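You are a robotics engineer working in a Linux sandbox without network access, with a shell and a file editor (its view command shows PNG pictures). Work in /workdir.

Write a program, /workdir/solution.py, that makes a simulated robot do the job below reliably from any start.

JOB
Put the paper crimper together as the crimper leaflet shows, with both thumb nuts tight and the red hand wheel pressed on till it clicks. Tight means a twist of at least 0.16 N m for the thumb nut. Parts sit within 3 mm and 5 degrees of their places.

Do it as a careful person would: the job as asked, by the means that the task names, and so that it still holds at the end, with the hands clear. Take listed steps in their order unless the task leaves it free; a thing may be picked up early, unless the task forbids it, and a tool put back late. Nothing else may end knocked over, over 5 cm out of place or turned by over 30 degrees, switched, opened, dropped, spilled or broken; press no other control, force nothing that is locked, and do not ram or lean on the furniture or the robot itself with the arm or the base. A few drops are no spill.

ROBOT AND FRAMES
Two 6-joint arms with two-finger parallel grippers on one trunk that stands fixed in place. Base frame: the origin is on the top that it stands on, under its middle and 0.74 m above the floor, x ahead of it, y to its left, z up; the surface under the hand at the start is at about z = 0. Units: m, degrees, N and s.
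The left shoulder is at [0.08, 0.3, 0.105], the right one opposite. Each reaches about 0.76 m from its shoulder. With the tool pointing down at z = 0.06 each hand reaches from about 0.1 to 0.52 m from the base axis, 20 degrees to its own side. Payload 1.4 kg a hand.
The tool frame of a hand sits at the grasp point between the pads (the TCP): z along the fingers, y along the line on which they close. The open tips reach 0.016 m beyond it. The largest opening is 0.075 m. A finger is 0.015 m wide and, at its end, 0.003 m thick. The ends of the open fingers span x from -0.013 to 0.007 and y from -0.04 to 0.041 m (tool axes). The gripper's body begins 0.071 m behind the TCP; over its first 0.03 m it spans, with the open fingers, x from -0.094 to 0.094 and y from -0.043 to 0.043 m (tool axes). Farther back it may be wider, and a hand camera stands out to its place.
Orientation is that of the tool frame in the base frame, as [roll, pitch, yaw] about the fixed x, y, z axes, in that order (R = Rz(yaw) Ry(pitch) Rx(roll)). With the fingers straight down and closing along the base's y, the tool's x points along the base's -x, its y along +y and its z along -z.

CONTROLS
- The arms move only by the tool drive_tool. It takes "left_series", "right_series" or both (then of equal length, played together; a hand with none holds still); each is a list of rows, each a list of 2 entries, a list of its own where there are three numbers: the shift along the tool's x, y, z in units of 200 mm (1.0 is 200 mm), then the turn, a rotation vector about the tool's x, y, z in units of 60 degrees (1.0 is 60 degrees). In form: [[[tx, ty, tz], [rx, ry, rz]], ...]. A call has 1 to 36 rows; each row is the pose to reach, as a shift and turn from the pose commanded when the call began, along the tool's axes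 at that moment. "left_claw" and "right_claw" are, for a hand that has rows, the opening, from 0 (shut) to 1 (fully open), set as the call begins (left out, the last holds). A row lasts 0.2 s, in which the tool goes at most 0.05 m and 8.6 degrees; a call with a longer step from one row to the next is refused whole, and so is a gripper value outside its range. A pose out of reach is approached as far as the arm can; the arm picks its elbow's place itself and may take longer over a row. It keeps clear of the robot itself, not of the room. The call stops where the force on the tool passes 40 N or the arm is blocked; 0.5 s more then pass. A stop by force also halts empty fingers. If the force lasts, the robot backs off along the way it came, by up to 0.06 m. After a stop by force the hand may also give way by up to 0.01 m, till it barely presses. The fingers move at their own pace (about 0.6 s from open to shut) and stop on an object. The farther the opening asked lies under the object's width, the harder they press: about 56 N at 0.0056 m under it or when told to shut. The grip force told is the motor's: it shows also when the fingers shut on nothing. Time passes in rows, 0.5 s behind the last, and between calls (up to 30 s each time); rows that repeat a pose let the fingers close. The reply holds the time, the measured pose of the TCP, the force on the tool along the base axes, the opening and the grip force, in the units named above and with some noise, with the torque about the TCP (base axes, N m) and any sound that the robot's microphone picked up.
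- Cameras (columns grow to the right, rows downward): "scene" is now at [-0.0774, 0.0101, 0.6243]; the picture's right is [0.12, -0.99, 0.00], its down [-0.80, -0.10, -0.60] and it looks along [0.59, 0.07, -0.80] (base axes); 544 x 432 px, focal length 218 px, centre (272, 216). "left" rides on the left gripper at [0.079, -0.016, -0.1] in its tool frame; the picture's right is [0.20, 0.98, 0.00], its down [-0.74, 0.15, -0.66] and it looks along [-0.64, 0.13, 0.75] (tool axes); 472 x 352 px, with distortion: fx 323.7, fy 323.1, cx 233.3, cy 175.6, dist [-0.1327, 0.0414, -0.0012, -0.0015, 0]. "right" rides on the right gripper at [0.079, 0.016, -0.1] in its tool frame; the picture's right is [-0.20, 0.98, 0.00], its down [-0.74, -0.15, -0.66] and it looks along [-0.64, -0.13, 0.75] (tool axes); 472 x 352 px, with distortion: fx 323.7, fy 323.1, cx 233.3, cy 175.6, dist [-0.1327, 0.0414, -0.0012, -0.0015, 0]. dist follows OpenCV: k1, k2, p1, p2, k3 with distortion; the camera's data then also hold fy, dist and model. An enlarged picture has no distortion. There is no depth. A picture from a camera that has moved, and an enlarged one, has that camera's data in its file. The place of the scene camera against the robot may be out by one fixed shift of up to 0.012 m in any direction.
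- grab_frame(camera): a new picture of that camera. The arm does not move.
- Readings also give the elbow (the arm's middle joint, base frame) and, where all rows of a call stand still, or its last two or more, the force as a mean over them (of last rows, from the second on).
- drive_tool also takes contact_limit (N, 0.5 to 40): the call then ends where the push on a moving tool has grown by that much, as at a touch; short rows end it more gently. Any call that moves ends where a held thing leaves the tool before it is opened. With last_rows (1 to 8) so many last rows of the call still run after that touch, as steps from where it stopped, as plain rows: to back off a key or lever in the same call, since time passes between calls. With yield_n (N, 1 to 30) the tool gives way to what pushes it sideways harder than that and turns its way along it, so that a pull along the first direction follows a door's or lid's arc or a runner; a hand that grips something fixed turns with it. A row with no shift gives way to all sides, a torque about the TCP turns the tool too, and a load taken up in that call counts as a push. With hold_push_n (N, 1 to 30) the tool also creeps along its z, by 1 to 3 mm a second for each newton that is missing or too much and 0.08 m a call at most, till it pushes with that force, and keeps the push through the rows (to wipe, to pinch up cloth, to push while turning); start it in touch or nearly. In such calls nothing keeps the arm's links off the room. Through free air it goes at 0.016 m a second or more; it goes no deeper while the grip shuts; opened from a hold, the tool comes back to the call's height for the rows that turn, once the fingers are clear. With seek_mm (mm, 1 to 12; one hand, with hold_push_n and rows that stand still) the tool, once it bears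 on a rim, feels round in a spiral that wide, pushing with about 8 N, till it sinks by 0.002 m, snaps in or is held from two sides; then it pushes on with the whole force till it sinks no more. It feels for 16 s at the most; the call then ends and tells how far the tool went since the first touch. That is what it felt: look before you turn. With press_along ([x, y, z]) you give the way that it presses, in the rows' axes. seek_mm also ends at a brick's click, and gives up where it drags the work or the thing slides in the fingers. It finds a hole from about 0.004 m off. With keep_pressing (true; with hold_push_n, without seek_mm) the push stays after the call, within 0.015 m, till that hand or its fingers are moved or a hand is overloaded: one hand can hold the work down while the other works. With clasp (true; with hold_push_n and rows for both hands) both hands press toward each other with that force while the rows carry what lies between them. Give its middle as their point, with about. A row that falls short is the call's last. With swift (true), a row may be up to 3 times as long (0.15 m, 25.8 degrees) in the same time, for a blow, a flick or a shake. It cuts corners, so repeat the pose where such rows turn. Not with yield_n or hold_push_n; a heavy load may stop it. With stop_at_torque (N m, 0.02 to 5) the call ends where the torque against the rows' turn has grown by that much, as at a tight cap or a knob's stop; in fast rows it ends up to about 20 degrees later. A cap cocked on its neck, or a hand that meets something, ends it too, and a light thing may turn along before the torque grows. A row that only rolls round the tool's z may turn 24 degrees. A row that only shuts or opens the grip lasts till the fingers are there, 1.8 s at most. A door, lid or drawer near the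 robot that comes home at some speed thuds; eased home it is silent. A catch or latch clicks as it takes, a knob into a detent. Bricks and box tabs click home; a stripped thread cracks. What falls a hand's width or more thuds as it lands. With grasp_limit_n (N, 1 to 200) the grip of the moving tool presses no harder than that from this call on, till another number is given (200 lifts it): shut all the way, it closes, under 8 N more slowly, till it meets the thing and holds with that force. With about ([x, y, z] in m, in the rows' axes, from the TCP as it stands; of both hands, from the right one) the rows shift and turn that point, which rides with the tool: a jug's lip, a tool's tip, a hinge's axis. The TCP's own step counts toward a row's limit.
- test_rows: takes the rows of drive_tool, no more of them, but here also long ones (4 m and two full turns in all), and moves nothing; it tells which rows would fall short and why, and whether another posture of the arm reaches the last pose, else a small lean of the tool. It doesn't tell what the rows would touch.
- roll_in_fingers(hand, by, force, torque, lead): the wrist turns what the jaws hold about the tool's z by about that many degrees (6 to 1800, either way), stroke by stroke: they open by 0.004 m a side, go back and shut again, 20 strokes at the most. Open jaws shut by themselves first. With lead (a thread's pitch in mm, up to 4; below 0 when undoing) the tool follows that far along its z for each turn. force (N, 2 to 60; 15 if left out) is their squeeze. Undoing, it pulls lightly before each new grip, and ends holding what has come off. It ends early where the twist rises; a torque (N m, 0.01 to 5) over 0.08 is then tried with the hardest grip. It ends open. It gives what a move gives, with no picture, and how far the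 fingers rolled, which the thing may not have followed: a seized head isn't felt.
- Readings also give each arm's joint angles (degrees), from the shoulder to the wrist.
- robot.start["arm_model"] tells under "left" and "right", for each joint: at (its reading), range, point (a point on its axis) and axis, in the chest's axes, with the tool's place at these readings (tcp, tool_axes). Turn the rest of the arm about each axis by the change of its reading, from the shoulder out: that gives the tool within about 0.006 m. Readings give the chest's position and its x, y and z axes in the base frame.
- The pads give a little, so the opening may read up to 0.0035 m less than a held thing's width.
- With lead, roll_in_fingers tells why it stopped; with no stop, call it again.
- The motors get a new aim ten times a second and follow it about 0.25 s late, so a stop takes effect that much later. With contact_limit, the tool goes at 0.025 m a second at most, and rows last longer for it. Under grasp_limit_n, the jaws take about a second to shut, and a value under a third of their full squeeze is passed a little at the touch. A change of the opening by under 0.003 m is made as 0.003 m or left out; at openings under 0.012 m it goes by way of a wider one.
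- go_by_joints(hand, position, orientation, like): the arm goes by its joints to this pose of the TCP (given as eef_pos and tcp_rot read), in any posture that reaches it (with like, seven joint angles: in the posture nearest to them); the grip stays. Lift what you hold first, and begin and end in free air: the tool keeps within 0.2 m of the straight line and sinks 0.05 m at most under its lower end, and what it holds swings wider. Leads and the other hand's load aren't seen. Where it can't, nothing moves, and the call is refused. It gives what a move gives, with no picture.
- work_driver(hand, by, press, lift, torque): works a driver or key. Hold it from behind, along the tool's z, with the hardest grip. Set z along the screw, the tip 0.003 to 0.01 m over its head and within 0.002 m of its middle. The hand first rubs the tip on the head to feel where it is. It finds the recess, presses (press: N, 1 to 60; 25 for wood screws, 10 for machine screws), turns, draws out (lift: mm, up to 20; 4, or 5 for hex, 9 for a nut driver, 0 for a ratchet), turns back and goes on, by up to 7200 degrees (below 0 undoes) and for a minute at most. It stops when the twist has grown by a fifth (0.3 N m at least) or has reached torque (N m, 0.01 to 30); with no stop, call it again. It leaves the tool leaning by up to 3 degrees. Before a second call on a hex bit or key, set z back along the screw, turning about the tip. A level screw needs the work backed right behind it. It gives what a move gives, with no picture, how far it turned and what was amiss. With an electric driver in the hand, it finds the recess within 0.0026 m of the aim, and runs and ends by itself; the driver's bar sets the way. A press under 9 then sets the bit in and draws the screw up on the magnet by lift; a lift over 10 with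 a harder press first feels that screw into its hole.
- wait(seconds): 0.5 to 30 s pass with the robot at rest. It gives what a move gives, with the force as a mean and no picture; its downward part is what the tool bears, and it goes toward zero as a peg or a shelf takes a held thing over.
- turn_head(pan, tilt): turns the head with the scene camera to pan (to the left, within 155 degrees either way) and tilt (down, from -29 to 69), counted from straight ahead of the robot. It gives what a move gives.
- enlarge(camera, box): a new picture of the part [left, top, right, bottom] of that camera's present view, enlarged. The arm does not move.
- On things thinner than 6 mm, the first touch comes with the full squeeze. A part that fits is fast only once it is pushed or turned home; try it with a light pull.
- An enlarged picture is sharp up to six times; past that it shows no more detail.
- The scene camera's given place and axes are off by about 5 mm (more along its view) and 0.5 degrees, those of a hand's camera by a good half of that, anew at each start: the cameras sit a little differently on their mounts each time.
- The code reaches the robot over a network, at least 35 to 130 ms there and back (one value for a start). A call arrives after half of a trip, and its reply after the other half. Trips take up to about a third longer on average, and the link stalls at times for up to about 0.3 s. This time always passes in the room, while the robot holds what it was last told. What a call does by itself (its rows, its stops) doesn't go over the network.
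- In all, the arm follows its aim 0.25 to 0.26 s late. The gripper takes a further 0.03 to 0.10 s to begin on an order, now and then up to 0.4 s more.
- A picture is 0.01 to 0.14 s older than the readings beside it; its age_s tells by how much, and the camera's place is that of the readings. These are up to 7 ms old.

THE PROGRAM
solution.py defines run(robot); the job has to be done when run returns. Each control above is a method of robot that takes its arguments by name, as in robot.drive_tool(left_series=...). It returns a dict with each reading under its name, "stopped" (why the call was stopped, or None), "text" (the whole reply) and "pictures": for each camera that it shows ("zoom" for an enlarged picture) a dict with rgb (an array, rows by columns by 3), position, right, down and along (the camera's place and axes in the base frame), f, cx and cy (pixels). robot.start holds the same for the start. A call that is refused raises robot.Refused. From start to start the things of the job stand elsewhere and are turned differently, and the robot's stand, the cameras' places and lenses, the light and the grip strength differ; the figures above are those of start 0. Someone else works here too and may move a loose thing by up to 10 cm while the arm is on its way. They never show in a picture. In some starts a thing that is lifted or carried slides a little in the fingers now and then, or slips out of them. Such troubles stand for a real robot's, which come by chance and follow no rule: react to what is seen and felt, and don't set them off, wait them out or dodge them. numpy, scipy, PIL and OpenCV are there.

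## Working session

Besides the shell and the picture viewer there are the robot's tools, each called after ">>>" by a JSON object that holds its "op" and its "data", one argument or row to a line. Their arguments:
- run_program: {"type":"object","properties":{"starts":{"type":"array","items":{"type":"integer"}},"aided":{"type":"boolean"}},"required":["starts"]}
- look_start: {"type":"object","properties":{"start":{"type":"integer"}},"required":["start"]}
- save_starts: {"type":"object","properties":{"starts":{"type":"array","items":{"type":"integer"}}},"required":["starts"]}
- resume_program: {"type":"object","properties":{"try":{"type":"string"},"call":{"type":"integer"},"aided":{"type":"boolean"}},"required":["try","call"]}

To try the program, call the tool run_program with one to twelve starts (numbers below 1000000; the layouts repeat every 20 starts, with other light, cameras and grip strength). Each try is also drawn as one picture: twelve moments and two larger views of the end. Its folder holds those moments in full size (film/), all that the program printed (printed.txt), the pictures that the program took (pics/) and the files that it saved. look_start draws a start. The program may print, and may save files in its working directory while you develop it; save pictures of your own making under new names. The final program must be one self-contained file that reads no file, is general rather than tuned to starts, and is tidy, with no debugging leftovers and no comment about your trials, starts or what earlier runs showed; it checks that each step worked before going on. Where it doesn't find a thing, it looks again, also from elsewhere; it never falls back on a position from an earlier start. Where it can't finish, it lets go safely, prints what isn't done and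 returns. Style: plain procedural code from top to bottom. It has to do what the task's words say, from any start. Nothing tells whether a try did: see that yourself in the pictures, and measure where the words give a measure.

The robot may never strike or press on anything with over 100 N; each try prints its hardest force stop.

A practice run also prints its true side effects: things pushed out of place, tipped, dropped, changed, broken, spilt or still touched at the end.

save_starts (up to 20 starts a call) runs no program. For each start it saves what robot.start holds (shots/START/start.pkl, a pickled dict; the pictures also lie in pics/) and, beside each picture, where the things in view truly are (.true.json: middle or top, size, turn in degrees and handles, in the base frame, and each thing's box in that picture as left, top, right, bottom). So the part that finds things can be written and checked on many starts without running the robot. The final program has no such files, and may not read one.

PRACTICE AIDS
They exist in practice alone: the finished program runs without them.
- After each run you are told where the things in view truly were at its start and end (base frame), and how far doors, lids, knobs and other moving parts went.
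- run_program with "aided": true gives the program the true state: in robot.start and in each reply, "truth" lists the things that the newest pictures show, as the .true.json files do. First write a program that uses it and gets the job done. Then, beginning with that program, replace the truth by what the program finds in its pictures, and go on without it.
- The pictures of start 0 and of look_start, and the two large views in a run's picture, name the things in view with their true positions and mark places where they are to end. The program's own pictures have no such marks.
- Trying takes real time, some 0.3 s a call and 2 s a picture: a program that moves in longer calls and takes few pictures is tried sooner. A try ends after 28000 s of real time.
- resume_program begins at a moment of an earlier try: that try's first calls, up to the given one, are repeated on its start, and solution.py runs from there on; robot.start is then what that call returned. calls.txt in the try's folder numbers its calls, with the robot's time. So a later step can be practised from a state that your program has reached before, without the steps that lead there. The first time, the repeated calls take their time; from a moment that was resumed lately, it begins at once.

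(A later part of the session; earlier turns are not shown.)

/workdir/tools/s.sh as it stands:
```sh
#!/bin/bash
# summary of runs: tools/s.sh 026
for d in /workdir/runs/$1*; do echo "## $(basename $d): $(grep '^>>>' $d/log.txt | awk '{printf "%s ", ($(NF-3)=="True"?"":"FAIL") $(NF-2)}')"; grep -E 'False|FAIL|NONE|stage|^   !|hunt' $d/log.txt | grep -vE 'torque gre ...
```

>>> {"op": "run_program", "data": {
  "starts": [26,34,33,25]
}}

```text
start 26: the program ran to its end; ended at 2060 s after 1582 calls; force stops 1, the hardest at 40 N; side effects: none; picture: runs/034_start26/film.png
truly, at the start (base frame, m): driving roller middle [0.265, 0.19, 0.024], turned 9.0 degrees; idler roller middle [0.327, 0.196, 0.024], turned -7.0 degrees; pressure block middle [0.219, -0.056, 0.023], turned 91.0 degrees; pressure block middle [0.184, -0.109, 0.007], turned -163.0 degrees; bridge plate middle [0.363, -0.186, 0.023], turned -90.0 degrees; thumb nut middle [0.385, -0.075, 0.017], turned 121.0 degrees; thumb nut middle [0.388, 0.049, 0.017], turned -95.0 degrees; hand wheel middle [0.404, 0.186, 0.03], turned -180.0 degrees; crimper stand middle [0.305, 0.0, 0.064], turned -90.0 degrees; crimper project board middle [0.337, 0.0, 0.014], turned -90.0 degrees; crimper leaflet middle [0.586, -0.014, 0.133], turned -87.0 degrees; purple scrapbook album middle [0.617, 0.575, 0.048], turned -95.0 degrees; grey scrapbook album middle [0.617, 0.575, 0.016], turned -87.0 degrees; red twine spool middle [0.677, -0.53, 0.04], turned 90.0 degrees; green twine spool middle [0.637, -0.61, 0.04], turned 90.0 degrees
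truly, at the end (base frame, m): driving roller middle [0.29, 0.001, 0.046], turned -2.0 degrees; idler roller middle [0.29, 0.011, 0.073], turned -2.0 degrees; pressure block middle [0.292, 0.067, 0.091], turned 88.0 degrees; pressure block middle [0.288, -0.044, 0.091], turned 87.0 degrees; bridge plate middle [0.318, 0.008, 0.107], turned -64.0 degrees; thumb nut middle [0.271, -0.043, 0.117], turned 139.0 degrees; thumb nut middle [0.308, 0.065, 0.117], turned -108.0 degrees; hand wheel middle [0.288, -0.066, 0.046], turned 178.0 degrees; purple scrapbook album middle [0.617, 0.575, 0.048], turned -95.0 degrees; grey scrapbook album middle [0.617, 0.575, 0.016], turned -87.0 degrees; green twine spool middle [0.637, -0.61, 0.04], turned 90.0 degrees; crimper stand middle [0.29, 0.011, 0.064], turned -92.0 degrees; red twine spool middle [0.677, -0.53, 0.04], turned 90.0 degrees; crimper project board middle [0.336, 0.0, 0.014], turned -90.0 degrees
The crimper is put together.

start 34: the program ran to its end; ended at 1013 s after 689 calls; force stops 0; side effects: none; picture: runs/034_start34/film.png
truly, at the start (base frame, m): driving roller middle [0.265, 0.19, 0.024], turned 11.0 degrees; idler roller middle [0.327, 0.196, 0.024], turned -6.0 degrees; pressure block middle [0.189, 0.005, 0.007], turned 164.0 degrees; pressure block middle [0.278, -0.179, 0.023], turned -109.0 degrees; bridge plate middle [0.363, -0.186, 0.023], turned -90.0 degrees; thumb nut middle [0.39, 0.023, 0.017], turned -112.0 degrees; thumb nut middle [0.416, -0.214, 0.017], turned 94.0 degrees; hand wheel middle [0.404, 0.186, 0.03], turned -180.0 degrees; crimper stand middle [0.305, 0.0, 0.064], turned -90.0 degrees; crimper project board middle [0.337, 0.0,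 0.014], turned -90.0 degrees; crimper leaflet middle [0.577, 0.0, 0.133], turned -90.0 degrees; purple scrapbook album middle [0.617, 0.575, 0.048], turned -95.0 degrees; grey scrapbook album middle [0.617, 0.575, 0.016], turned -87.0 degrees; red twine spool middle [0.677, -0.53, 0.04], turned 90.0 degrees; green twine spool middle [0.637, -0.61, 0.04], turned 90.0 degrees
truly, at the end (base frame, m): driving roller middle [0.305, -0.009, 0.046], turned 180.0 degrees; idler roller middle [0.305, 0.001, 0.073], turned 180.0 degrees; pressure block middle [0.305, -0.054, 0.091], turned 90.0 degrees; bridge plate middle [0.304, 0.0, 0.107], turned -90.0 degrees; thumb nut middle [0.322, 0.055, 0.117], turned -130.0 degrees; thumb nut middle [0.288, -0.055, 0.117], turned 96.0 degrees; hand wheel middle [0.305, -0.076, 0.046], turned 0.0 degrees; purple scrapbook album middle [0.617, 0.575, 0.048], turned -95.0 degrees; grey scrapbook album middle [0.617, 0.575, 0.016], turned -87.0 degrees; green twine spool middle [0.637, -0.61, 0.04], turned 90.0 degrees; red twine spool middle [0.677, -0.53, 0.04], turned 90.0 degrees; crimper stand middle [0.305, 0.0, 0.064], turned -90.0 degrees; crimper project board middle [0.337, 0.0, 0.014], turned -90.0 degrees
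The crimper is put together.

start 33: the program ran to its end; ended at 377 s after 235 calls; force stops 0; side effects: none; picture: runs/034_start33/film.png
truly, at the start (base frame, m): driving roller middle [0.215, 0.19, 0.024], turned 9.0 degrees; idler roller middle [0.277, 0.196, 0.024], turned -7.0 degrees; pressure block middle [0.174, 0.108, 0.023], turned -19.0 degrees; pressure block middle [0.25, -0.12, 0.022], turned -29.0 degrees; bridge plate middle [0.313, -0.186, 0.023], turned -90.0 degrees; thumb nut middle [0.371, -0.206, 0.017], turned -14.0 degrees; thumb nut middle [0.391, -0.164, 0.017], turned 177.0 degrees; hand wheel middle [0.354, 0.186, 0.03], turned -180.0 degrees; crimper leaflet middle [0.533, -0.01, 0.133], turned -88.0 degrees; crimper project board middle [0.287, 0.0, 0.014], turned -90.0 degrees; purple scrapbook album middle [0.567, 0.575, 0.048], turned -95.0 degrees; crimper stand middle [0.255, 0.0, 0.064], turned -90.0 degrees; red twine spool middle [0.627, -0.53, 0.04], turned 90.0 degrees; grey scrapbook album middle [0.567, 0.575, 0.016], turned -87.0 degrees; green twine spool middle [0.587, -0.61, 0.04], turned 90.0 degrees
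truly, at the end (base frame, m): driving roller middle [0.215, 0.19, 0.024], turned 9.0 degrees; idler roller middle [0.277, 0.196, 0.024], turned -7.0 degrees; pressure block middle [0.174, 0.108, 0.023], turned -19.0 degrees; pressure block middle [0.25, -0.12, 0.022], turned -29.0 degrees; bridge plate middle [0.313, -0.186, 0.023], turned -90.0 degrees; thumb nut middle [0.371, -0.206, 0.017], turned -15.0 degrees; thumb nut middle [0.391, -0.164, 0.017], turned 177.0 degrees; hand wheel middle [0.354, 0.186, 0.03], turned -180.0 degrees; purple scrapbook album middle [0.567, 0.575, 0.048], turned -95.0 degrees; grey scrapbook album middle [0.567, 0.575, 0.016], turned -87.0 degrees; green twine spool middle [0.587, -0.61, 0.04], turned 90.0 degrees; red twine spool middle [0.627, -0.53, 0.04], turned 90.0 degrees; crimper stand middle [0.255, 0.0, 0.064], turned -90.0 degrees; crimper project board middle [0.287, 0.0, 0.014], turned -90.0 degrees
>>> driving roller False c235 real 171
Not done: driving roller, idler roller, left pressure block, right pressure block, bridge plate, left thumb nut, right thumb nut, hand wheel.

start 25: the program ran to its end; ended at 716 s after 641 calls; force stops 0; side effects: none; picture: runs/034_start25/film.png
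truly, at the start (base frame, m): driving roller middle [0.265, 0.09, 0.024], turned 9.0 degrees; idler roller middle [0.327, 0.096, 0.024], turned -6.0 degrees; pressure block middle [0.228, -0.243, 0.023], turned -66.0 degrees; pressure block middle [0.223, -0.054, 0.023], turned 135.0 degrees; bridge plate middle [0.363, -0.286, 0.023], turned -90.0 degrees; thumb nut middle [0.453, -0.115, 0.017], turned -97.0 degrees; thumb nut middle [0.421, -0.32, 0.017], turned 134.0 degrees; hand wheel middle [0.404, 0.086, 0.03], turned -180.0 degrees; crimper leaflet middle [0.588, -0.18, 0.133], turned -88.0 degrees; crimper project board middle [0.337, -0.1, 0.014], turned -90.0 degrees; crimper stand middle [0.305, -0.1, 0.064], turned -90.0 degrees; purple scrapbook album middle [0.617, 0.475, 0.048], turned -95.0 degrees; grey scrapbook album middle [0.617, 0.475, 0.016], turned -87.0 degrees; red twine spool middle [0.677, -0.63, 0.04], turned 90.0 degrees
truly, at the end (base frame, m): driving roller middle [0.305, -0.111, 0.046], turned 180.0 degrees; idler roller middle [0.305, -0.099, 0.073], turned 180.0 degrees; pressure block middle [0.226, -0.241, 0.023], turned -68.0 degrees; pressure block middle [0.305, -0.046, 0.091], turned 90.0 degrees; bridge plate middle [0.363, -0.286, 0.023], turned -90.0 degrees; thumb nut middle [0.453, -0.115, 0.017], turned -97.0 degrees; thumb nut middle [0.421, -0.32, 0.017], turned 134.0 degrees; hand wheel middle [0.404, 0.086, 0.03], turned -180.0 degrees; crimper stand middle [0.305, -0.1, 0.064], turned -90.0 degrees; crimper project board middle [0.337, -0.1, 0.014], turned -90.0 degrees; purple scrapbook album middle [0.617, 0.475, 0.048], turned -95.0 degrees; crimper leaflet middle [0.588, -0.18, 0.133], turned -88.0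 degrees; grey scrapbook album middle [0.617, 0.475, 0.016], turned -87.0 degrees
>>> ABORT False c641 real 0
```

```bash
cd /workdir; tools/s.sh 034 170 30
```

```text
## 034_start25: c118 c160 c220 FAILc641 
> take c243 False cpu1
> insert c602 False cpu19
>>> ABORT False c641 real 0
## 034_start26: c92 c144 c197 c377 c656 c1043 c1247 c1580 
> take c225 False cpu3
> travel FAILED left [-26 411 150 -36 161 5]
> travel FAILED left [-26 411 150 -36 161 5]
> travel FAILED left [-26 411 150 -36 161 5]
> travel FAILED right [-137 -115 59 -165 -24 -52]
> take c251 False cpu2
> travel FAILED left [-27 411 150 -37 161 5]
> travel FAILED left [-27 411 150 -37 161 5]
> travel FAILED left [-27 411 150 -37 161 5]
> travel FAILED left [-26 411 150 -37 161 5]
> travel FAILED left [-26 411 150 -37 161 5]
> travel FAILED left [-26 411 150 -37 161 5]
> check_seat c517 False cpu0
> travel FAILED left [-26 411 150 -36 161 5]
> travel FAILED left [-26 411 150 -36 161 5]
> travel FAILED left [-26 411 150 -36 161 5]
> travel FAILED left [-2 3 157 115 113 -12]
> take c553 False cpu2
> travel FAILED left [-27 411 150 -37 161 5]
> travel FAILED left [-27 411 150 -37 161 5]
> travel FAILED left [-27 411 150 -37 161 5]
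> check_seat c603 False cpu0
> travel FAILED left [-26 411 150 -36 161 5]
> travel FAILED left [-26 411 150 -36 161 5]
> travel FAILED left [-26 411 150 -36 161 5]
> travel FAILED left [-26 411 150 -36 161 5]
> travel FAILED left [-26 411 150 -36 161 5]
> travel FAILED left [-26 411 150 -36 161 5]
> travel FAILED left [80 -72 69 119 120 -16]
> take c692 False cpu2
## 034_start33: FAILc235 
> find_board c2 False cpu1
> search c16 driving roller False [-204 121 -0 -0 -0 1] cpu0
> search c16 idler roller False [-204 121 -0 -0 -0 1] cpu0
> search c16 bridge plate False [-204 121 -0 -0 -0 1] cpu0
> search c23 thumb nut False [-166 148 7 -0 -0 1] cpu1
> search c26 thumb nut False [-161 152 13 77 -55 -55] cpu1
> locate_hand c29 False cpu0
> locate_hand c32 False cpu0
> locate_hand c35 False cpu0
> locate_hand c38 False cpu0
> calibrate c38 False cpu2
> travel FAILED right [-30 -190 150 -104 124 20]
> locate_hand c47 False cpu0
> locate_hand c51 False cpu0
> travel FAILED right [-70 -170 170 -80 139 16]
> calibrate c53 False cpu3
> locate_hand c58 False cpu0
> search c59 driving roller False [-204 121 -0 -0 -0 1] cpu0
> search c59 idler roller False [-204 121 -0 -0 -0 1] cpu0
> search c59 bridge plate False [-204 121 -0 -0 -0 1] cpu0
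> search c59 thumb nut False [-166 148 7 -0 -0 1] cpu0
> search c59 thumb nut False [-161 152 13 77 -55 -55] cpu0
> locate_hand c64 False cpu0
> search c67 driving roller False [145 335 23 0 0 176] cpu2
> search c70 idler roller False [146 360 25 -0 0 177] cpu2
> search c71 bridge plate False [164 426 -4 -0 0 10] cpu1
> search c71 thumb nut False [-166 148 7 -0 -0 1] cpu0
> search c71 thumb nut False [-161 152 13 77 -55 -55] cpu0
> locate_hand c76 False cpu0
> search c77 driving roller False [145 335 23 0 0 176] cpu0
## 034_start34: c125 c175 c275 c363 c419 c513 c621 c687 
> choose c280 right pressure block stage[-11 200 31 6 5 90] right c13.9 w46 -16/35>180/-48 op 16 16 from [-124 7 7 61 -81 -81] cpu21
   ! 674 drive_tool None ['heard: snap']
```

View /workdir/runs/034_start26/film.png

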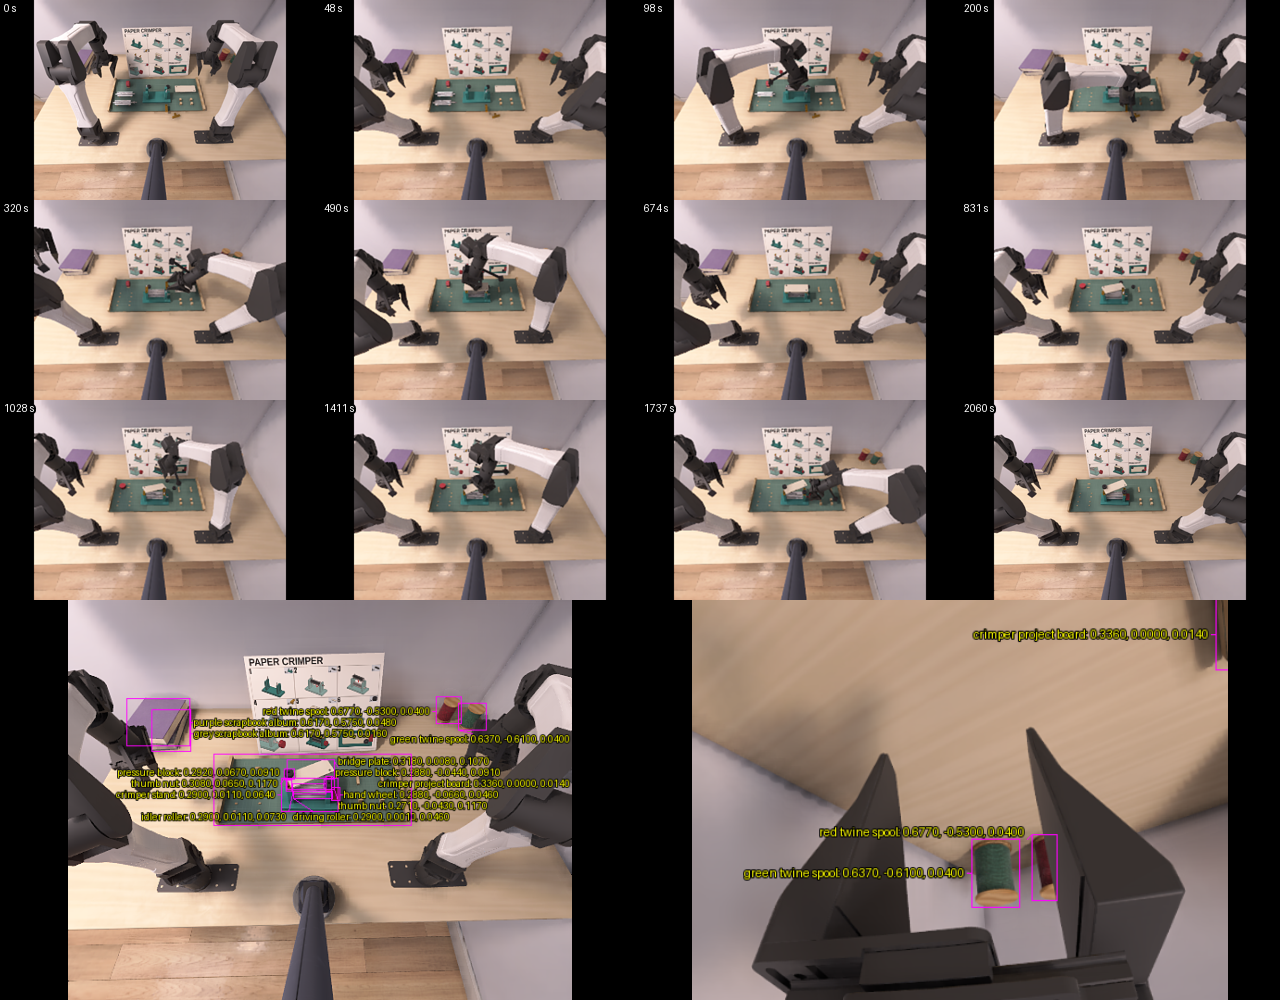

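```bash
cd /workdir && awk '/kept s3/,/kept s4/' runs/034_start26/log.txt | cut -c1-220 | head -60
```

```text
== kept s3 at call 197
> choose c203 right pressure block direct left c15.6 w46 -164/-30>-91/60 op 16 16 from [-128 -112 6 76 -57 -57] cpu1
   t 205 left hand would fall short: row 13, 14, 15, 16 (row 13: the arm would meet the other arm; short by 0.013 m and 2.0 degrees; another posture of the arm reaches the last pose)
   t 206 left hand would fall short: row 14, 15, 16, 17 (row 14: the arm would meet the other arm; short by 0.012 m and 2.0 degrees; another posture of the arm reaches the last pose)
   t 207 left hand would fall short: row 16, 17 (row 16: the arm would meet the other arm; short by 0.022 m and 4.0 degrees; another posture of the arm reaches the last pose)
 L25 c212 press ok sup 0.97/124 0.97/124 0.00/0 1.00/136 dT [-2.5 -1.5 -1.1 0.0 0.1 -0.2] dP [-0.3 0.5 0.2 0.3 0.0 -0.6] at [-128.4 -111.4 6.9 77.0 -56.7 -57.2]
   s [1.4 -1.3 -24.0] short [-0.2 -3.4 -20.3 -0.6 0.4 0.0] F [-1 -6 4] w 61.9
 L26 c216 press ok sup 0.98/124 0.97/124 0.00/0 1.00/136 dT [0.2 -0.3 0.5 -0.1 -0.0 -0.0] dP [0.3 -0.4 -0.0 -0.1 -0.1 -0.6] at [-128.2 -111.7 6.5 77.3 -56.3 -57.8]
   s [-0.2 -3.5 -35.1] short [-0.2 -3.3 -35.1 0.2 0.7 -0.0] F [-1 -4 2] w 61.9
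 L27 c220 press ok sup 0.97/124 0.98/124 0.00/0 0.99/136 dT [0.0 0.2 -0.3 0.1 0.0 0.0] dP [-0.2 0.4 -0.0 0.0 -0.1 -0.5] at [-128.3 -111.4 6.9 77.6 -56.0 -58.2]
   n [-18.6 3.8 28.9 0.7 -0.6 0.5] got [-0.0 -0.0 0.2 0.0 0.1 0.0] dq [0.0 0.1 -0.0 0.0 0.1 0.0]
   n [-18.6 3.8 28.7 0.6 -0.6 0.5] got [-0.0 0.1 -0.0 0.1 0.0 0.0] dq [-0.0 0.1 -0.2 0.2 -0.0 0.0]
   n [-18.6 3.8 28.7 0.5 -0.7 0.4] got [0.0 -0.2 0.1 -0.0 -0.0 0.0] dq [-0.0 -0.1 0.2 -0.1 0.0 -0.1]
> take c225 False cpu3
> free_hand c225 None cpu0
   t 226 left hand would fall short: row 2, 3, 4, 5, 6, 7, 8, 9, 10, 11, 12, 13, 14, 15, 16 (row 2: joint 4 at its end (1 is at the shoulder); short by 0.016 m and 0.0 degrees; another posture of the arm reach
   t 227 left hand would fall short: row 2, 3, 4, 5, 6, 7, 8, 9, 10, 11 (row 2: joint 4 at its end (1 is at the shoulder); short by 0.031 m and 0.0 degrees; another posture of the arm reaches the last pose)
   t 228 left hand would fall short: row 2, 3, 4, 5, 6, 7, 8, 9, 10, 11, 12, 13, 14 (row 2: joint 4 at its end (1 is at the shoulder); short by 0.031 m and 0.0 degrees; another posture of the arm reaches the l
   t 229 left hand would fall short: row 2, 3, 4, 5, 6, 7, 8, 9, 10, 11, 12, 13, 14, 15, 16, 17, 18, 19 (row 2: joint 4 at its end (1 is at the shoulder); short by 0.027 m and 0.0 degrees; another posture of t
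> travel FAILED left [-26 411 150 -36 161 5]
   s [0.0 0.0 30.0] short [0.6 3.1 -19.4 0.0 -0.0 0.1] F [1 9 -4] w 62.3
   t 231 left hand would fall short: row 1, 2, 3, 4, 5, 6, 7, 8, 9, 10, 11 (row 1: joint 4 at its end (1 is at the shoulder); short by 0.027 m and 2.0 degrees; another posture of the arm reaches the last pose)
   t 232 left hand would fall short: row 1, 2, 3, 4, 5, 6, 7, 8, 9, 10, 11, 12, 13, 14, 15, 16 (row 1: joint 4 at its end (1 is at the shoulder); short by 0.027 m and 2.0 degrees; another posture of the arm re
   t 233 left hand would fall short: row 1, 2, 3, 4, 5, 6, 7, 8, 9 (row 1: joint 4 at its end (1 is at the shoulder); short by 0.038 m and 5.0 degrees; another posture of the arm reaches the last pose)
   t 234 left hand would fall short: row 1, 2, 3, 4, 5, 6, 7, 8, 9, 10, 11, 12, 13, 14, 15, 16 (row 1: joint 4 at its end (1 is at the shoulder); short by 0.038 m and 5.0 degrees; another posture of the arm re
> travel FAILED left [-26 411 150 -36 161 5]
   s [0.0 0.0 30.0] short [-0.5 2.3 26.9 0.8 -0.0 -0.0] F [-1 7 -4] w 62.3
   t 237 left hand would fall short: row 5, 6, 7, 8 (row 5: the arm would meet the other arm; short by 0.016 m and 3.0 degrees; another posture of the arm reaches the last pose)
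   t 238 left hand would fall short: row 3, 4, 5, 7, 8, 9, 10, 11, 12 (row 3: the arm would meet the other arm; short by 0.013 m and 3.0 degrees; another posture of the arm reaches the last pose)
> travel FAILED left [-26 411 150 -36 161 5]
   s [0.0 0.0 30.0] short [-2.6 -10.1 -44.9 -4.6 0.9 -0.7] F [-5 0 -7] w 62.3
   b c244 0.92 [174 -102 6 76 -57 -57]
> search c244 pressure block True [-128 -112 7 76 -57 -57] cpu1
> choose c244 right pressure block direct right c15.6 w46 -164/-35>89/55 op 16 16 from [-128 -112 7 76 -57 -57] cpu1
   t 245 right hand would fall short: row 18, 19, 20, 21 (row 18: the arm would meet the robot's body; short by 0.004 m and 2.0 degrees; no clear posture reaches the last pose from here; it does with the tool 
   t 246 right hand would fall short: row 22, 23 (row 22: the arm would meet the robot's body; short by 0.005 m and 0.0 degrees; no clear posture reaches the last pose from here; it does with the tool turned b
   t 247 right hand would fall short: row 24, 25 (row 24: the arm would meet the robot's body; short by 0.006 m and 0.0 degrees; no clear posture reaches the last pose from here; it does with the tool turned b
   t 248 right hand would fall short: row 26, 27 (row 26: the arm would meet the robot's body; short by 0.005 m and 0.0 degrees; no clear posture reaches the last pose from here; it does with the tool turned b
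   t 249 right hand would fall short: row 30, 31 (row 30: the arm would meet the robot's body; short by 0.006 m and 0.0 degrees; no clear posture reaches the last pose from here; it does with the tool turned b
   t 250 right hand would fall short: row 34, 35 (row 34: the arm would meet the robot's body; short by 0.006 m and 0.0 degrees; no clear posture reaches the last pose from here; it does with the tool turned b
   t 251 right hand would fall short: row 21 (row 21: the arm would meet the robot's body; short by 0.011 m and 0.0 degrees; no clear posture reaches the last pose from here; it does with the tool turned by [-
> travel FAILED right [-137 -115 59 -165 -24 -52]
> take c251 False cpu2
> free_hand c251 None cpu0
   t 252 left hand would fall short: row 1, 2 (row 1: joint 4 at its end (1 is at the shoulder); short by 0.044 m and 5.0 degrees; another posture of the arm reaches the last pose)
   t 253 left hand would fall short: row 1, 2 (row 1: joint 4 at its end (1 is at the shoulder); short by 0.044 m and 5.0 degrees; another posture of the arm reaches the last pose)
   t 254 left hand would fall short: row 1, 2 (row 1: joint 4 at its end (1 is at the shoulder); short by 0.044 m and 5.0 degrees; another posture of the arm reaches the last pose)
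   t 255 left hand would fall short: row 1, 2 (row 1: joint 4 at its end (1 is at the shoulder); short by 0.044 m and 5.0 degrees; another posture of the arm reaches the last pose)
   t 256 left hand would fall short: row 1, 2 (row 1: joint 4 at its end (1 is at the shoulder); short by 0.043 m and 5.0 degrees; another posture of the arm reaches the last pose)
   t 257 left hand would fall short: row 1, 2 (row 1: joint 4 at its end (1 is at the shoulder); short by 0.038 m and 4.0 degrees; another posture of the arm reaches the last pose)
   t 258 left hand would fall short: row 1, 2, 3, 4 (row 1: joint 4 at its end (1 is at the shoulder); short by 0.039 m and 3.0 degrees; another posture of the arm reaches the last pose)
> travel FAILED left [-27 411 150 -37 161 5]
   s [0.0 0.0 30.0] short [-3.1 -2.4 22.8 -1.2 1.3 -0.1] F [-5 1 -8] w 62.3
   t 260 left hand would fall short: row 1 (row 1: joint 4 at its end (1 is at the shoulder); short by 0.036 m and 6.0 degrees; another posture of the arm reaches the last pose)
   t 261 left hand would fall short: row 1 (row 1: joint 4 at its end (1 is at the shoulder); short by 0.036 m and 6.0 degrees; another posture of the arm reaches the last pose)
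   t 262 left hand would fall short: row 1 (row 1: joint 4 at its end (1 is at the shoulder); short by 0.036 m and 6.0 degrees; another posture of the arm reaches the last pose)
   t 263 left hand would fall short: row 1 (row 1: joint 4 at its end (1 is at the shoulder); short by 0.036 m and 6.0 degrees; another posture of the arm reaches the last pose)
   t 264 left hand would fall short: row 1 (row 1: joint 4 at its end (1 is at the shoulder); short by 0.037 m and 6.0 degrees; another posture of the arm reaches the last pose)
   t 265 left hand would fall short: row 1 (row 1: joint 4 at its end (1 is at the shoulder); short by 0.037 m and 7.0 degrees; another posture of the arm reaches the last pose)
   t 266 left hand would fall short: row 1, 2, 3 (row 1: joint 4 at its end (1 is at the shoulder); short by 0.04 m and 7.0 degrees; another posture of the arm reaches the last pose)
```

```bash
cd /workdir && awk '/kept s4/,/kept s6/' runs/034_start26/log.txt | grep -vE '^   [nbt] |travel FAILED left .-2[67] 411|twist|stroke ' | cut -c1-200 | head -120
```

```text
== kept s4 at call 377
   s [0.0 0.0 30.0] short [49.9 24.2 18.5 4.1 -8.4 -0.2] F [0 0 -3] w 62.3
   s [0.0 0.0 30.0] short [19.8 8.9 24.9 1.1 -2.8 -0.1] F [3 1 3] w 62.3
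   s [0.0 0.0 30.0] short [4.0 2.4 31.1 -0.3 0.0 -0.9] F [2 -0 -1] w 62.3
> choose c401 bridge plate direct right c3.0 w50 90/20>89/20 op 16 16 from [57 -186 23 -0 -0 0] cpu0
 L41 c406 bridg ok sup 1.00/157 1.00/157 0.94/288 0.86/878 dT [0.3 1.8 0.4 -0.1 0.1 0.1] dP [0.5 -0.3 -0.6 -0.3 -0.5 -0.2] at [57.8 -186.5 22.6 -0.4 -0.7 -0.3]
   s [0.1 -2.0 -28.1] short [-1.2 -1.8 0.1 -0.2 0.2 -0.5] F [0 -1 -0] w 66.1
 L42 c410 bridg ok sup 1.00/192 1.00/192 0.93/243 0.90/882 dT [0.1 -0.8 0.0 -0.1 -0.1 -0.1] dP [0.0 0.1 -0.0 0.5 0.2 0.3] at [57.8 -186.5 22.6 0.2 -0.5 -0.1]
   s [-1.3 -1.0 -14.0] short [1.8 -1.7 0.7 -0.1 -0.1 -0.5] F [-0 -1 0] w 66.1
 L43 c414 bridg ok sup 0.97/238 0.97/238 0.91/200 0.90/608 dT [0.2 0.1 0.1 0.1 -0.1 -0.1] dP [0.0 -0.2 0.2 0.0 0.4 0.0] at [58.0 -186.7 22.7 0.2 -0.1 -0.0]
> take c416 True cpu1
   s [0.0 0.0 40.0] short [1.7 0.3 4.0 0.2 -0.6 0.0] F [-2 -0 -3] w 49.0
 L44 c423 bridg ok sup 0.89/211 0.90/214 0.89/234 0.67/187 dT [0.7 0.9 -0.9 -0.2 -0.2 -0.1] dP [0.0 -0.4 -0.1 -0.1 0.5 -0.1] at [1.0 -1.5 133.2 -1.0 0.8 -0.2]
   s [-1.1 1.4 -7.1] short [0.6 1.2 4.7 0.5 -0.5 0.1] F [2 2 0] w 49.0
 L45 c433 bridg ok sup 0.90/209 0.90/210 0.92/219 0.71/188 dT [0.4 -0.2 0.1 -0.1 -0.1 -0.1] dP [0.0 0.0 -0.0 0.7 0.0 0.0] at [0.6 0.3 123.8 0.8 -0.0 0.0]
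 L46 c442 bridg ok sup 0.90/208 0.91/210 0.91/219 0.71/189 dT [0.1 0.0 0.2 -0.1 -0.1 -0.0] dP [-0.0 -0.0 0.0 -0.0 -0.0 0.0] at [-0.0 -0.5 124.0 0.6 -0.0 0.0]
 L47 c451 bridg ok sup 0.90/208 0.91/210 0.92/220 0.72/190 dT [-0.0 -0.1 0.1 -0.1 -0.0 -0.0] dP [0.0 0.0 -0.0 0.0 0.0 0.0] at [-0.1 -0.6 124.1 0.6 -0.0 -0.0]
 L48 c460 bridg ok sup 0.90/208 0.90/210 0.92/220 0.73/190 dT [-0.2 0.3 0.3 0.0 0.0 -0.0] dP [0.0 -0.0 -0.0 -0.0 -0.0 0.0] at [-0.2 0.2 124.4 0.8 0.1 -0.1]
 L49 c469 bridg ok sup 0.90/208 0.90/210 0.92/219 0.72/187 dT [-0.0 -0.1 0.2 -0.0 -0.0 -0.0] dP [-0.0 0.0 -0.0 0.0 -0.0 -0.0] at [-0.2 0.1 124.5 0.8 -0.0 0.0]
 L50 c478 bridg ok sup 0.90/208 0.90/210 0.91/220 0.75/190 dT [-0.3 0.1 -0.3 -0.1 0.1 -0.0] dP [0.0 -0.0 0.0 0.0 -0.0 0.0] at [-0.2 -0.4 124.5 0.8 0.1 -0.1]
 L51 c487 bridg ok sup 0.89/208 0.90/210 0.91/219 0.72/189 dT [-0.0 0.0 0.1 -0.0 -0.0 0.0] dP [0.0 0.0 -0.0 -0.0 0.0 0.0] at [-0.0 -0.5 124.7 0.8 0.0 0.0]
   s [-0.6 -0.2 -10.0] short [-0.9 0.3 -9.2 -0.8 0.3 0.4] F [5 4 7] w 49.0
 L52 c498 bridg ok sup 0.91/210 0.92/214 0.91/218 0.74/194 dT [0.4 0.0 0.1 -0.1 -0.1 -0.1] dP [0.0 0.0 0.1 -0.7 0.0 -0.0] at [1.4 -0.2 121.1 0.0 -0.3 -0.5]
   s [0.0 0.0 4.0] short [0.5 0.5 3.2 0.2 -0.2 -0.0] F [-2 -2 -4] w 49.0
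 L53 c502 bridg ok sup 0.91/210 0.92/214 0.92/219 0.77/192 dT [-0.0 -0.0 -0.1 -0.0 -0.0 -0.0] dP [0.0 -0.0 -0.0 -0.0 -0.0 -0.0] at [0.9 -0.8 121.8 -0.2 -0.2 -0.6]
 L54 c506 bridg ok sup 0.90/211 0.90/214 0.92/219 0.72/189 dT [-0.1 0.1 -0.0 -0.0 0.0 0.0] dP [0.0 -0.0 -0.0 0.0 0.0 0.0] at [-0.0 0.1 123.3 0.3 -0.1 -0.1]
   s [-0.1 -0.3 -10.0] short [0.3 0.5 0.8 0.2 -0.3 0.1] F [0 0 -1] w 49.0
   s [0.3 0.5 -3.3] short [0.5 0.8 -2.7 -0.2 0.1 0.1] F [1 1 -1] w 49.0
 L55 c512 bridg ok sup 1.00/188 1.00/193 0.91/216 0.75/346 dT [0.3 -0.2 0.1 -0.1 -0.1 0.1] dP [-0.0 0.1 0.1 0.1 0.0 0.1] at [-0.1 -0.9 107.3 0.2 -0.2 0.1]
> insert c512 True cpu6
   s [0.0 0.0 28.0] short [0.1 -0.5 0.0 -0.3 0.3 -0.0] F [-3 -4 -4] w 66.1
 L56 c517 bridg ok sup 0.93/154 0.93/154 0.85/251 0.76/300 dT [-0.2 0.1 0.4 0.1 -0.1 -0.1] dP [-0.6 -0.1 -0.8 0.4 -7.3 0.2] at [-0.6 -0.1 106.2 0.4 -7.3 0.2]
> check_seat c517 False cpu0
> free_hand c517 None cpu0
   s [0.0 0.0 30.0] short [1.8 1.7 30.2 -0.4 0.4 -0.9] F [1 2 1] w 62.3
   s [0.0 0.0 30.0] short [0.2 0.7 29.3 -0.5 0.5 -0.4] F [2 -1 -1] w 62.3
   s [0.0 0.0 30.0] short [-0.0 0.2 29.6 -0.4 0.3 -0.4] F [2 -0 0] w 62.3
> choose c546 bridge plate direct left c3.3 w50 -90/20>-91/20 op 16 16 from [-1 -0 106 0 -7 0] cpu0
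> travel FAILED left [-2 3 157 115 113 -12]
> take c553 False cpu2
> free_hand c553 None cpu0
   s [0.0 0.0 30.0] short [-0.4 -0.1 28.9 -0.5 0.5 0.2] F [2 0 -0] w 62.3
   s [0.0 0.0 30.0] short [-1.4 -0.1 28.3 -0.5 0.3 -0.3] F [1 3 -1] w 62.3
   s [0.0 0.0 30.0] short [-2.2 -0.2 27.1 -0.7 1.0 -0.4] F [0 2 -0] w 62.3
> choose c579 bridge plate direct right c3.5 w50 90/20>89/20 op 16 16 from [-1 -0 106 0 -7 0] cpu0
 L57 c584 bridg ok sup 0.94/148 0.92/148 0.87/244 0.80/302 dT [-0.5 -0.1 0.2 -0.0 0.0 -0.0] dP [0.4 -0.4 -1.0 0.0 -1.1 -0.1] at [-0.1 -0.5 105.2 0.4 -8.4 0.1]
   s [-0.2 2.3 -28.6] short [0.7 -0.3 1.1 0.2 -0.1 -0.1] F [2 2 0] w 66.1
 L58 c588 bridg ok sup 1.00/247 1.00/247 0.97/171 0.77/360 dT [0.4 -0.4 -0.1 -0.1 -0.1 -0.1] dP [0.3 -0.3 1.9 -0.2 7.8 -0.1] at [-0.2 -0.9 107.2 0.2 -0.7 -0.1]
   s [1.7 -0.3 -10.8] short [1.9 -1.3 -0.4 -0.2 0.4 -0.1] F [-0 0 -1] w 66.1
 L59 c592 bridg ok sup 1.00/219 1.00/219 0.96/178 0.66/356 dT [0.5 -0.2 0.1 -0.1 -0.1 -0.1] dP [-0.1 -0.0 0.2 -0.1 0.5 -0.0] at [-0.3 -0.9 107.3 0.1 -0.2 -0.0]
> take c593 True cpu2
   s [1.6 0.9 -2.5] short [0.4 0.4 -3.0 -0.1 0.3 0.1] F [1 1 2] w 49.0
 L60 c598 bridg ok sup 1.00/179 1.00/181 0.91/221 0.77/340 dT [0.3 -0.4 0.0 0.0 -0.0 0.1] dP [0.1 0.2 -0.2 0.0 0.8 0.0] at [0.2 -0.5 107.4 0.1 0.4 0.2]
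> insert c598 True cpu0
   s [0.0 0.0 28.0] short [-0.1 -0.6 -0.9 -0.1 0.1 0.0] F [0 0 -1] w 66.1
 L61 c603 bridg ok sup 0.95/150 0.95/150 0.88/256 0.74/290 dT [-0.2 -0.1 -0.3 -0.1 -0.0 -0.1] dP [-0.6 0.1 -0.6 0.4 -7.3 0.3] at [-0.7 0.1 106.4 0.4 -7.3 0.3]
> check_seat c603 False cpu0
> free_hand c603 None cpu0
   s [0.0 0.0 30.0] short [-1.8 0.4 28.0 -0.5 0.6 -0.5] F [2 -1 -0] w 62.3
   s [0.0 0.0 30.0] short [-2.9 -1.2 27.1 -0.5 0.7 -0.7] F [1 0 -1] w 62.3
   s [0.0 0.0 30.0] short [-2.9 -1.2 27.7 -0.3 0.4 -0.5] F [2 -1 0] w 62.3
> choose c632 bridge plate direct right c3.5 w50 90/20>89/20 op 16 16 from [-1 0 106 0 -7 0] cpu0
 L62 c637 bridg ok sup 0.92/146 0.92/146 0.87/241 0.76/296 dT [-0.8 0.2 0.1 -0.0 0.0 0.1] dP [0.4 -0.3 -1.0 -0.1 -0.8 -0.2] at [-0.2 -0.2 105.5 0.3 -8.1 0.1]
   s [-1.8 -0.1 -25.8] short [-0.1 0.1 2.3 0.4 -0.5 -0.0] F [3 4 3] w 66.1
 L63 c641 bridg ok sup 1.00/248 1.00/248 0.97/173 0.77/362 dT [0.3 -0.2 -0.2 -0.1 -0.1 -0.0] dP [0.4 -0.4 1.7 -0.1 7.6 -0.0] at [-0.1 -0.6 107.2 0.2 -0.5 -0.0]
   s [1.2 -0.1 -9.7] short [1.3 -1.3 -1.2 -0.0 0.4 -0.0] F [0 -2 -2] w 66.1
 L64 c645 bridg ok sup 1.00/214 0.99/214 0.95/184 0.68/350 dT [0.7 -0.3 0.0 -0.0 -0.1 -0.1] dP [-0.1 0.1 0.1 -0.1 0.3 -0.0] at [-0.2 -0.5 107.3 0.1 -0.2 0.0]
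> take c646 True cpu2
   s [0.7 0.4 -2.7] short [0.7 -0.9 -2.8 -0.0 0.3 0.0] F [1 2 2] w 49.0
 L65 c651 bridg ok sup 0.99/166 0.99/171 0.91/221 0.80/332 dT [0.7 -0.3 -0.0 0.0 -0.1 0.1] dP [0.1 0.2 -0.1 0.1 0.5 0.1] at [0.2 0.8 107.2 0.2 0.2 0.3]
> insert c651 True cpu0
   s [0.0 0.0 28.0] short [1.0 0.7 -0.4 -0.1 0.0 0.0] F [-0 0 -1] w 66.1
 L66 c656 bridg ok sup 0.99/150 0.99/150 0.98/259 0.76/288 dT [0.1 0.1 0.1 0.0 -0.0 -0.1] dP [-0.1 0.8 0.3 -0.0 -0.2 0.2] at [-0.2 0.8 107.3 -0.0 -0.2 0.1]
> check_seat c656 True cpu0
>>> bridge plate True c656 real 355
== kept s5 at call 656
   s [0.0 0.0 30.0] short [-3.0 -0.4 27.8 -0.2 0.2 -0.5] F [-0 2 -2] w 62.3
   s [0.0 0.0 30.0] short [-2.5 -0.4 28.5 -0.4 0.3 -0.4] F [-1 3 -2] w 62.3
   s [0.0 0.0 30.0] short [-2.4 -0.8 28.2 -0.3 0.2 -0.6] F [1 1 -2] w 62.3
> choose c685 left thumb nut direct left c3.4 w26 -90/15>-46/15 op 16 16 from [80 -75 16 0 -0 1] cpu1
> travel FAILED left [80 -72 69 119 120 -16]
> take c692 False cpu2
> free_hand c692 None cpu0
   s [0.0 0.0 30.0] short [-3.6 -0.7 27.6 -0.2 0.4 -0.7] F [-0 3 -1] w 62.3
   s [0.0 0.0 30.0] short [-3.4 -0.9 27.9 -0.1 0.3 -0.9] F [-1 1 -1] w 62.3
   s [0.0 0.0 30.0] short [-2.6 -0.7 28.6 -0.1 0.2 -0.6] F [1 0 0] w 62.3
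> choose c718 left thumb nut direct left c3.4 w26 0/20>-46/20 op 16 16 from [80 -75 16 0 -0 1] cpu1
> travel FAILED left [76 -75 69 -1 160 0]
> take c725 False cpu2
> free_hand c725 None cpu0
   s [0.0 0.0 30.0] short [-2.9 -1.0 29.0 -0.1 0.1 -0.5] F [2 2 -1] w 62.3
   s [0.0 0.0 30.0] short [34.8 16.6 35.9 3.5 -6.9 -0.1] F [3 -1 -2] w 62.3
   s [0.0 0.0 30.0] short [36.2 18.9 34.5 3.7 -7.1 0.1] F [2 0 -1] w 62.3
> choose c741 left thumb nut direct left c3.4 w26 -105/20>-46/20 op 16 16 from [80 -75 16 0 -0 1] cpu2
> travel FAILED left [81 -71 69 131 102 -23]
> take c743 False cpu0
> free_hand c743 None cpu0
   s [0.0 0.0 30.0] short [36.3 16.8 35.0 3.5 -7.7 -0.2] F [2 -1 -3] w 42.6
   s [0.0 0.0 30.0] short [36.4 18.0 33.4 3.6 -7.4 -0.0] F [0 -2 -3] w 42.6
   s [0.0 0.0 30.0] short [37.6 19.5 33.8 3.8 -7.5 0.1] F [0 2 -3] w 42.6
> search c755 hand wheel True [87 222 20 -90 -8 8] cpu1
> search c756 thumb nut True [80 -111 17 0 -0 1] cpu1
> choose c756 left thumb nut direct left c3.5 w26 -15/20>-46/20 op 16 16 from [80 -111 17 0 -0 1] cpu2
> travel FAILED left [76 -110 70 20 159 -3]
> take c759 False cpu1
> free_hand c759 None cpu0
   s [0.0 0.0 30.0] short [35.1 17.3 33.1 3.6 -7.4 -0.0] F [2 2 -2] w 42.6
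   s [0.0 0.0 30.0] short [37.0 18.3 34.3 3.7 -7.5 -0.1] F [2 -1 -3] w 42.6
   s [0.0 0.0 30.0] short [36.4 19.0 34.2 3.8 -7.4 -0.2] F [2 1 -1] w 42.6
> choose c771 left thumb nut direct left c3.4 w26 -45/20>-37/20 op 16 16 from [1 -164 17 0 -0 -23] cpu3
> travel FAILED left [-0 -160 70 91 135 -16]
> take c774 False cpu1
> free_hand c774 None cpu0
> travel FAILED left [114 356 150 -3 165 0]
   s [0.0 0.0 30.0] short [39.1 18.4 34.2 3.8 -8.1 -0.0] F [2 1 -2] w 42.6
> travel FAILED left [114 356 150 -3 165 0]
   s [0.0 0.0 30.0] short [36.5 17.7 33.9 3.6 -7.2 -0.1] F [1 0 -2] w 42.6
> travel FAILED left [114 356 150 -3 165 0]
   s [0.0 0.0 30.0] short [36.5 18.7 34.8 3.7 -7.3 0.1] F [2 0 -1] w 42.6
> choose c786 left thumb nut direct left c3.4 w26 -30/20>-30/20 op 16 16 from [32 -157 17 0 -0 -15] cpu2
```

```bash
cd /workdir && head -24 runs/034_start33/log.txt | cut -c1-200; ls runs/034_start33/pics | head -20; head -20 runs/034_start33/calls.txt
```

```text
> find_board c2 False cpu1
> learn_mount c4 True cpu0
> learn_mount c8 True cpu0
> find_board c14 True cpu1
> search c16 driving roller False [-204 121 -0 -0 -0 1] cpu0
> search c16 idler roller False [-204 121 -0 -0 -0 1] cpu0
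> search c16 bridge plate False [-204 121 -0 -0 -0 1] cpu0
   b c17 0.98 [373 181 19 0 0 179]
> search c17 hand wheel True [158 307 29 -0 -0 0] cpu1
   b c18 1.00 [183 105 29 -0 0 70]
> search c18 pressure block True [-23 230 29 -0 0 71] cpu2
   b c19 0.84 [258 -123 28 -20 35 57]
   b c20 0.84 [258 -123 28 -20 35 57]
> search c20 pressure block True [56 4 28 -20 34 58] cpu2
   b c21 0.52 [33 -388 7 0 -0 -0]
   b c22 0.54 [33 -387 8 0 0 -0]
   b c23 0.56 [38 26 7 0 -0 0]
> search c23 thumb nut False [-166 148 7 -0 -0 1] cpu1
   b c24 0.54 [33 -388 7 0 -0 -0]
   b c25 0.53 [33 -387 8 0 -0 -0]
   b c26 0.56 [43 30 13 77 -55 -55]
> search c26 thumb nut False [-161 152 13 77 -55 -55] cpu1
> locate_hand c29 False cpu0
> locate_hand c32 False cpu0
000_left.json
000_left.png
000_right.json
000_right.png
000_scene.json
000_scene.png
001_zoom.json
001_zoom.png
002_zoom.json
002_zoom.png
003_zoom.json
003_zoom.png
004_zoom.json
004_zoom.png
007_zoom.json
007_zoom.png
008_zoom.json
008_zoom.png
013_scene.json
013_scene.png
1 0.3 s enlarge
2 0.4 s enlarge
3 1.2 s enlarge
4 1.3 s enlarge
5 1.8 s test_rows
6 4.8 s drive_tool
7 4.9 s enlarge
8 5.0 s enlarge
9 5.5 s test_rows
10 8.5 s drive_tool
11 9.6 s turn_head
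12 9.7 s grab_frame
13 9.9 s enlarge
14 10.0 s enlarge
15 10.7 s enlarge
16 11.1 s enlarge
17 11.7 s enlarge
18 13.3 s enlarge
19 14.4 s enlarge
20 15.2 s enlarge
```

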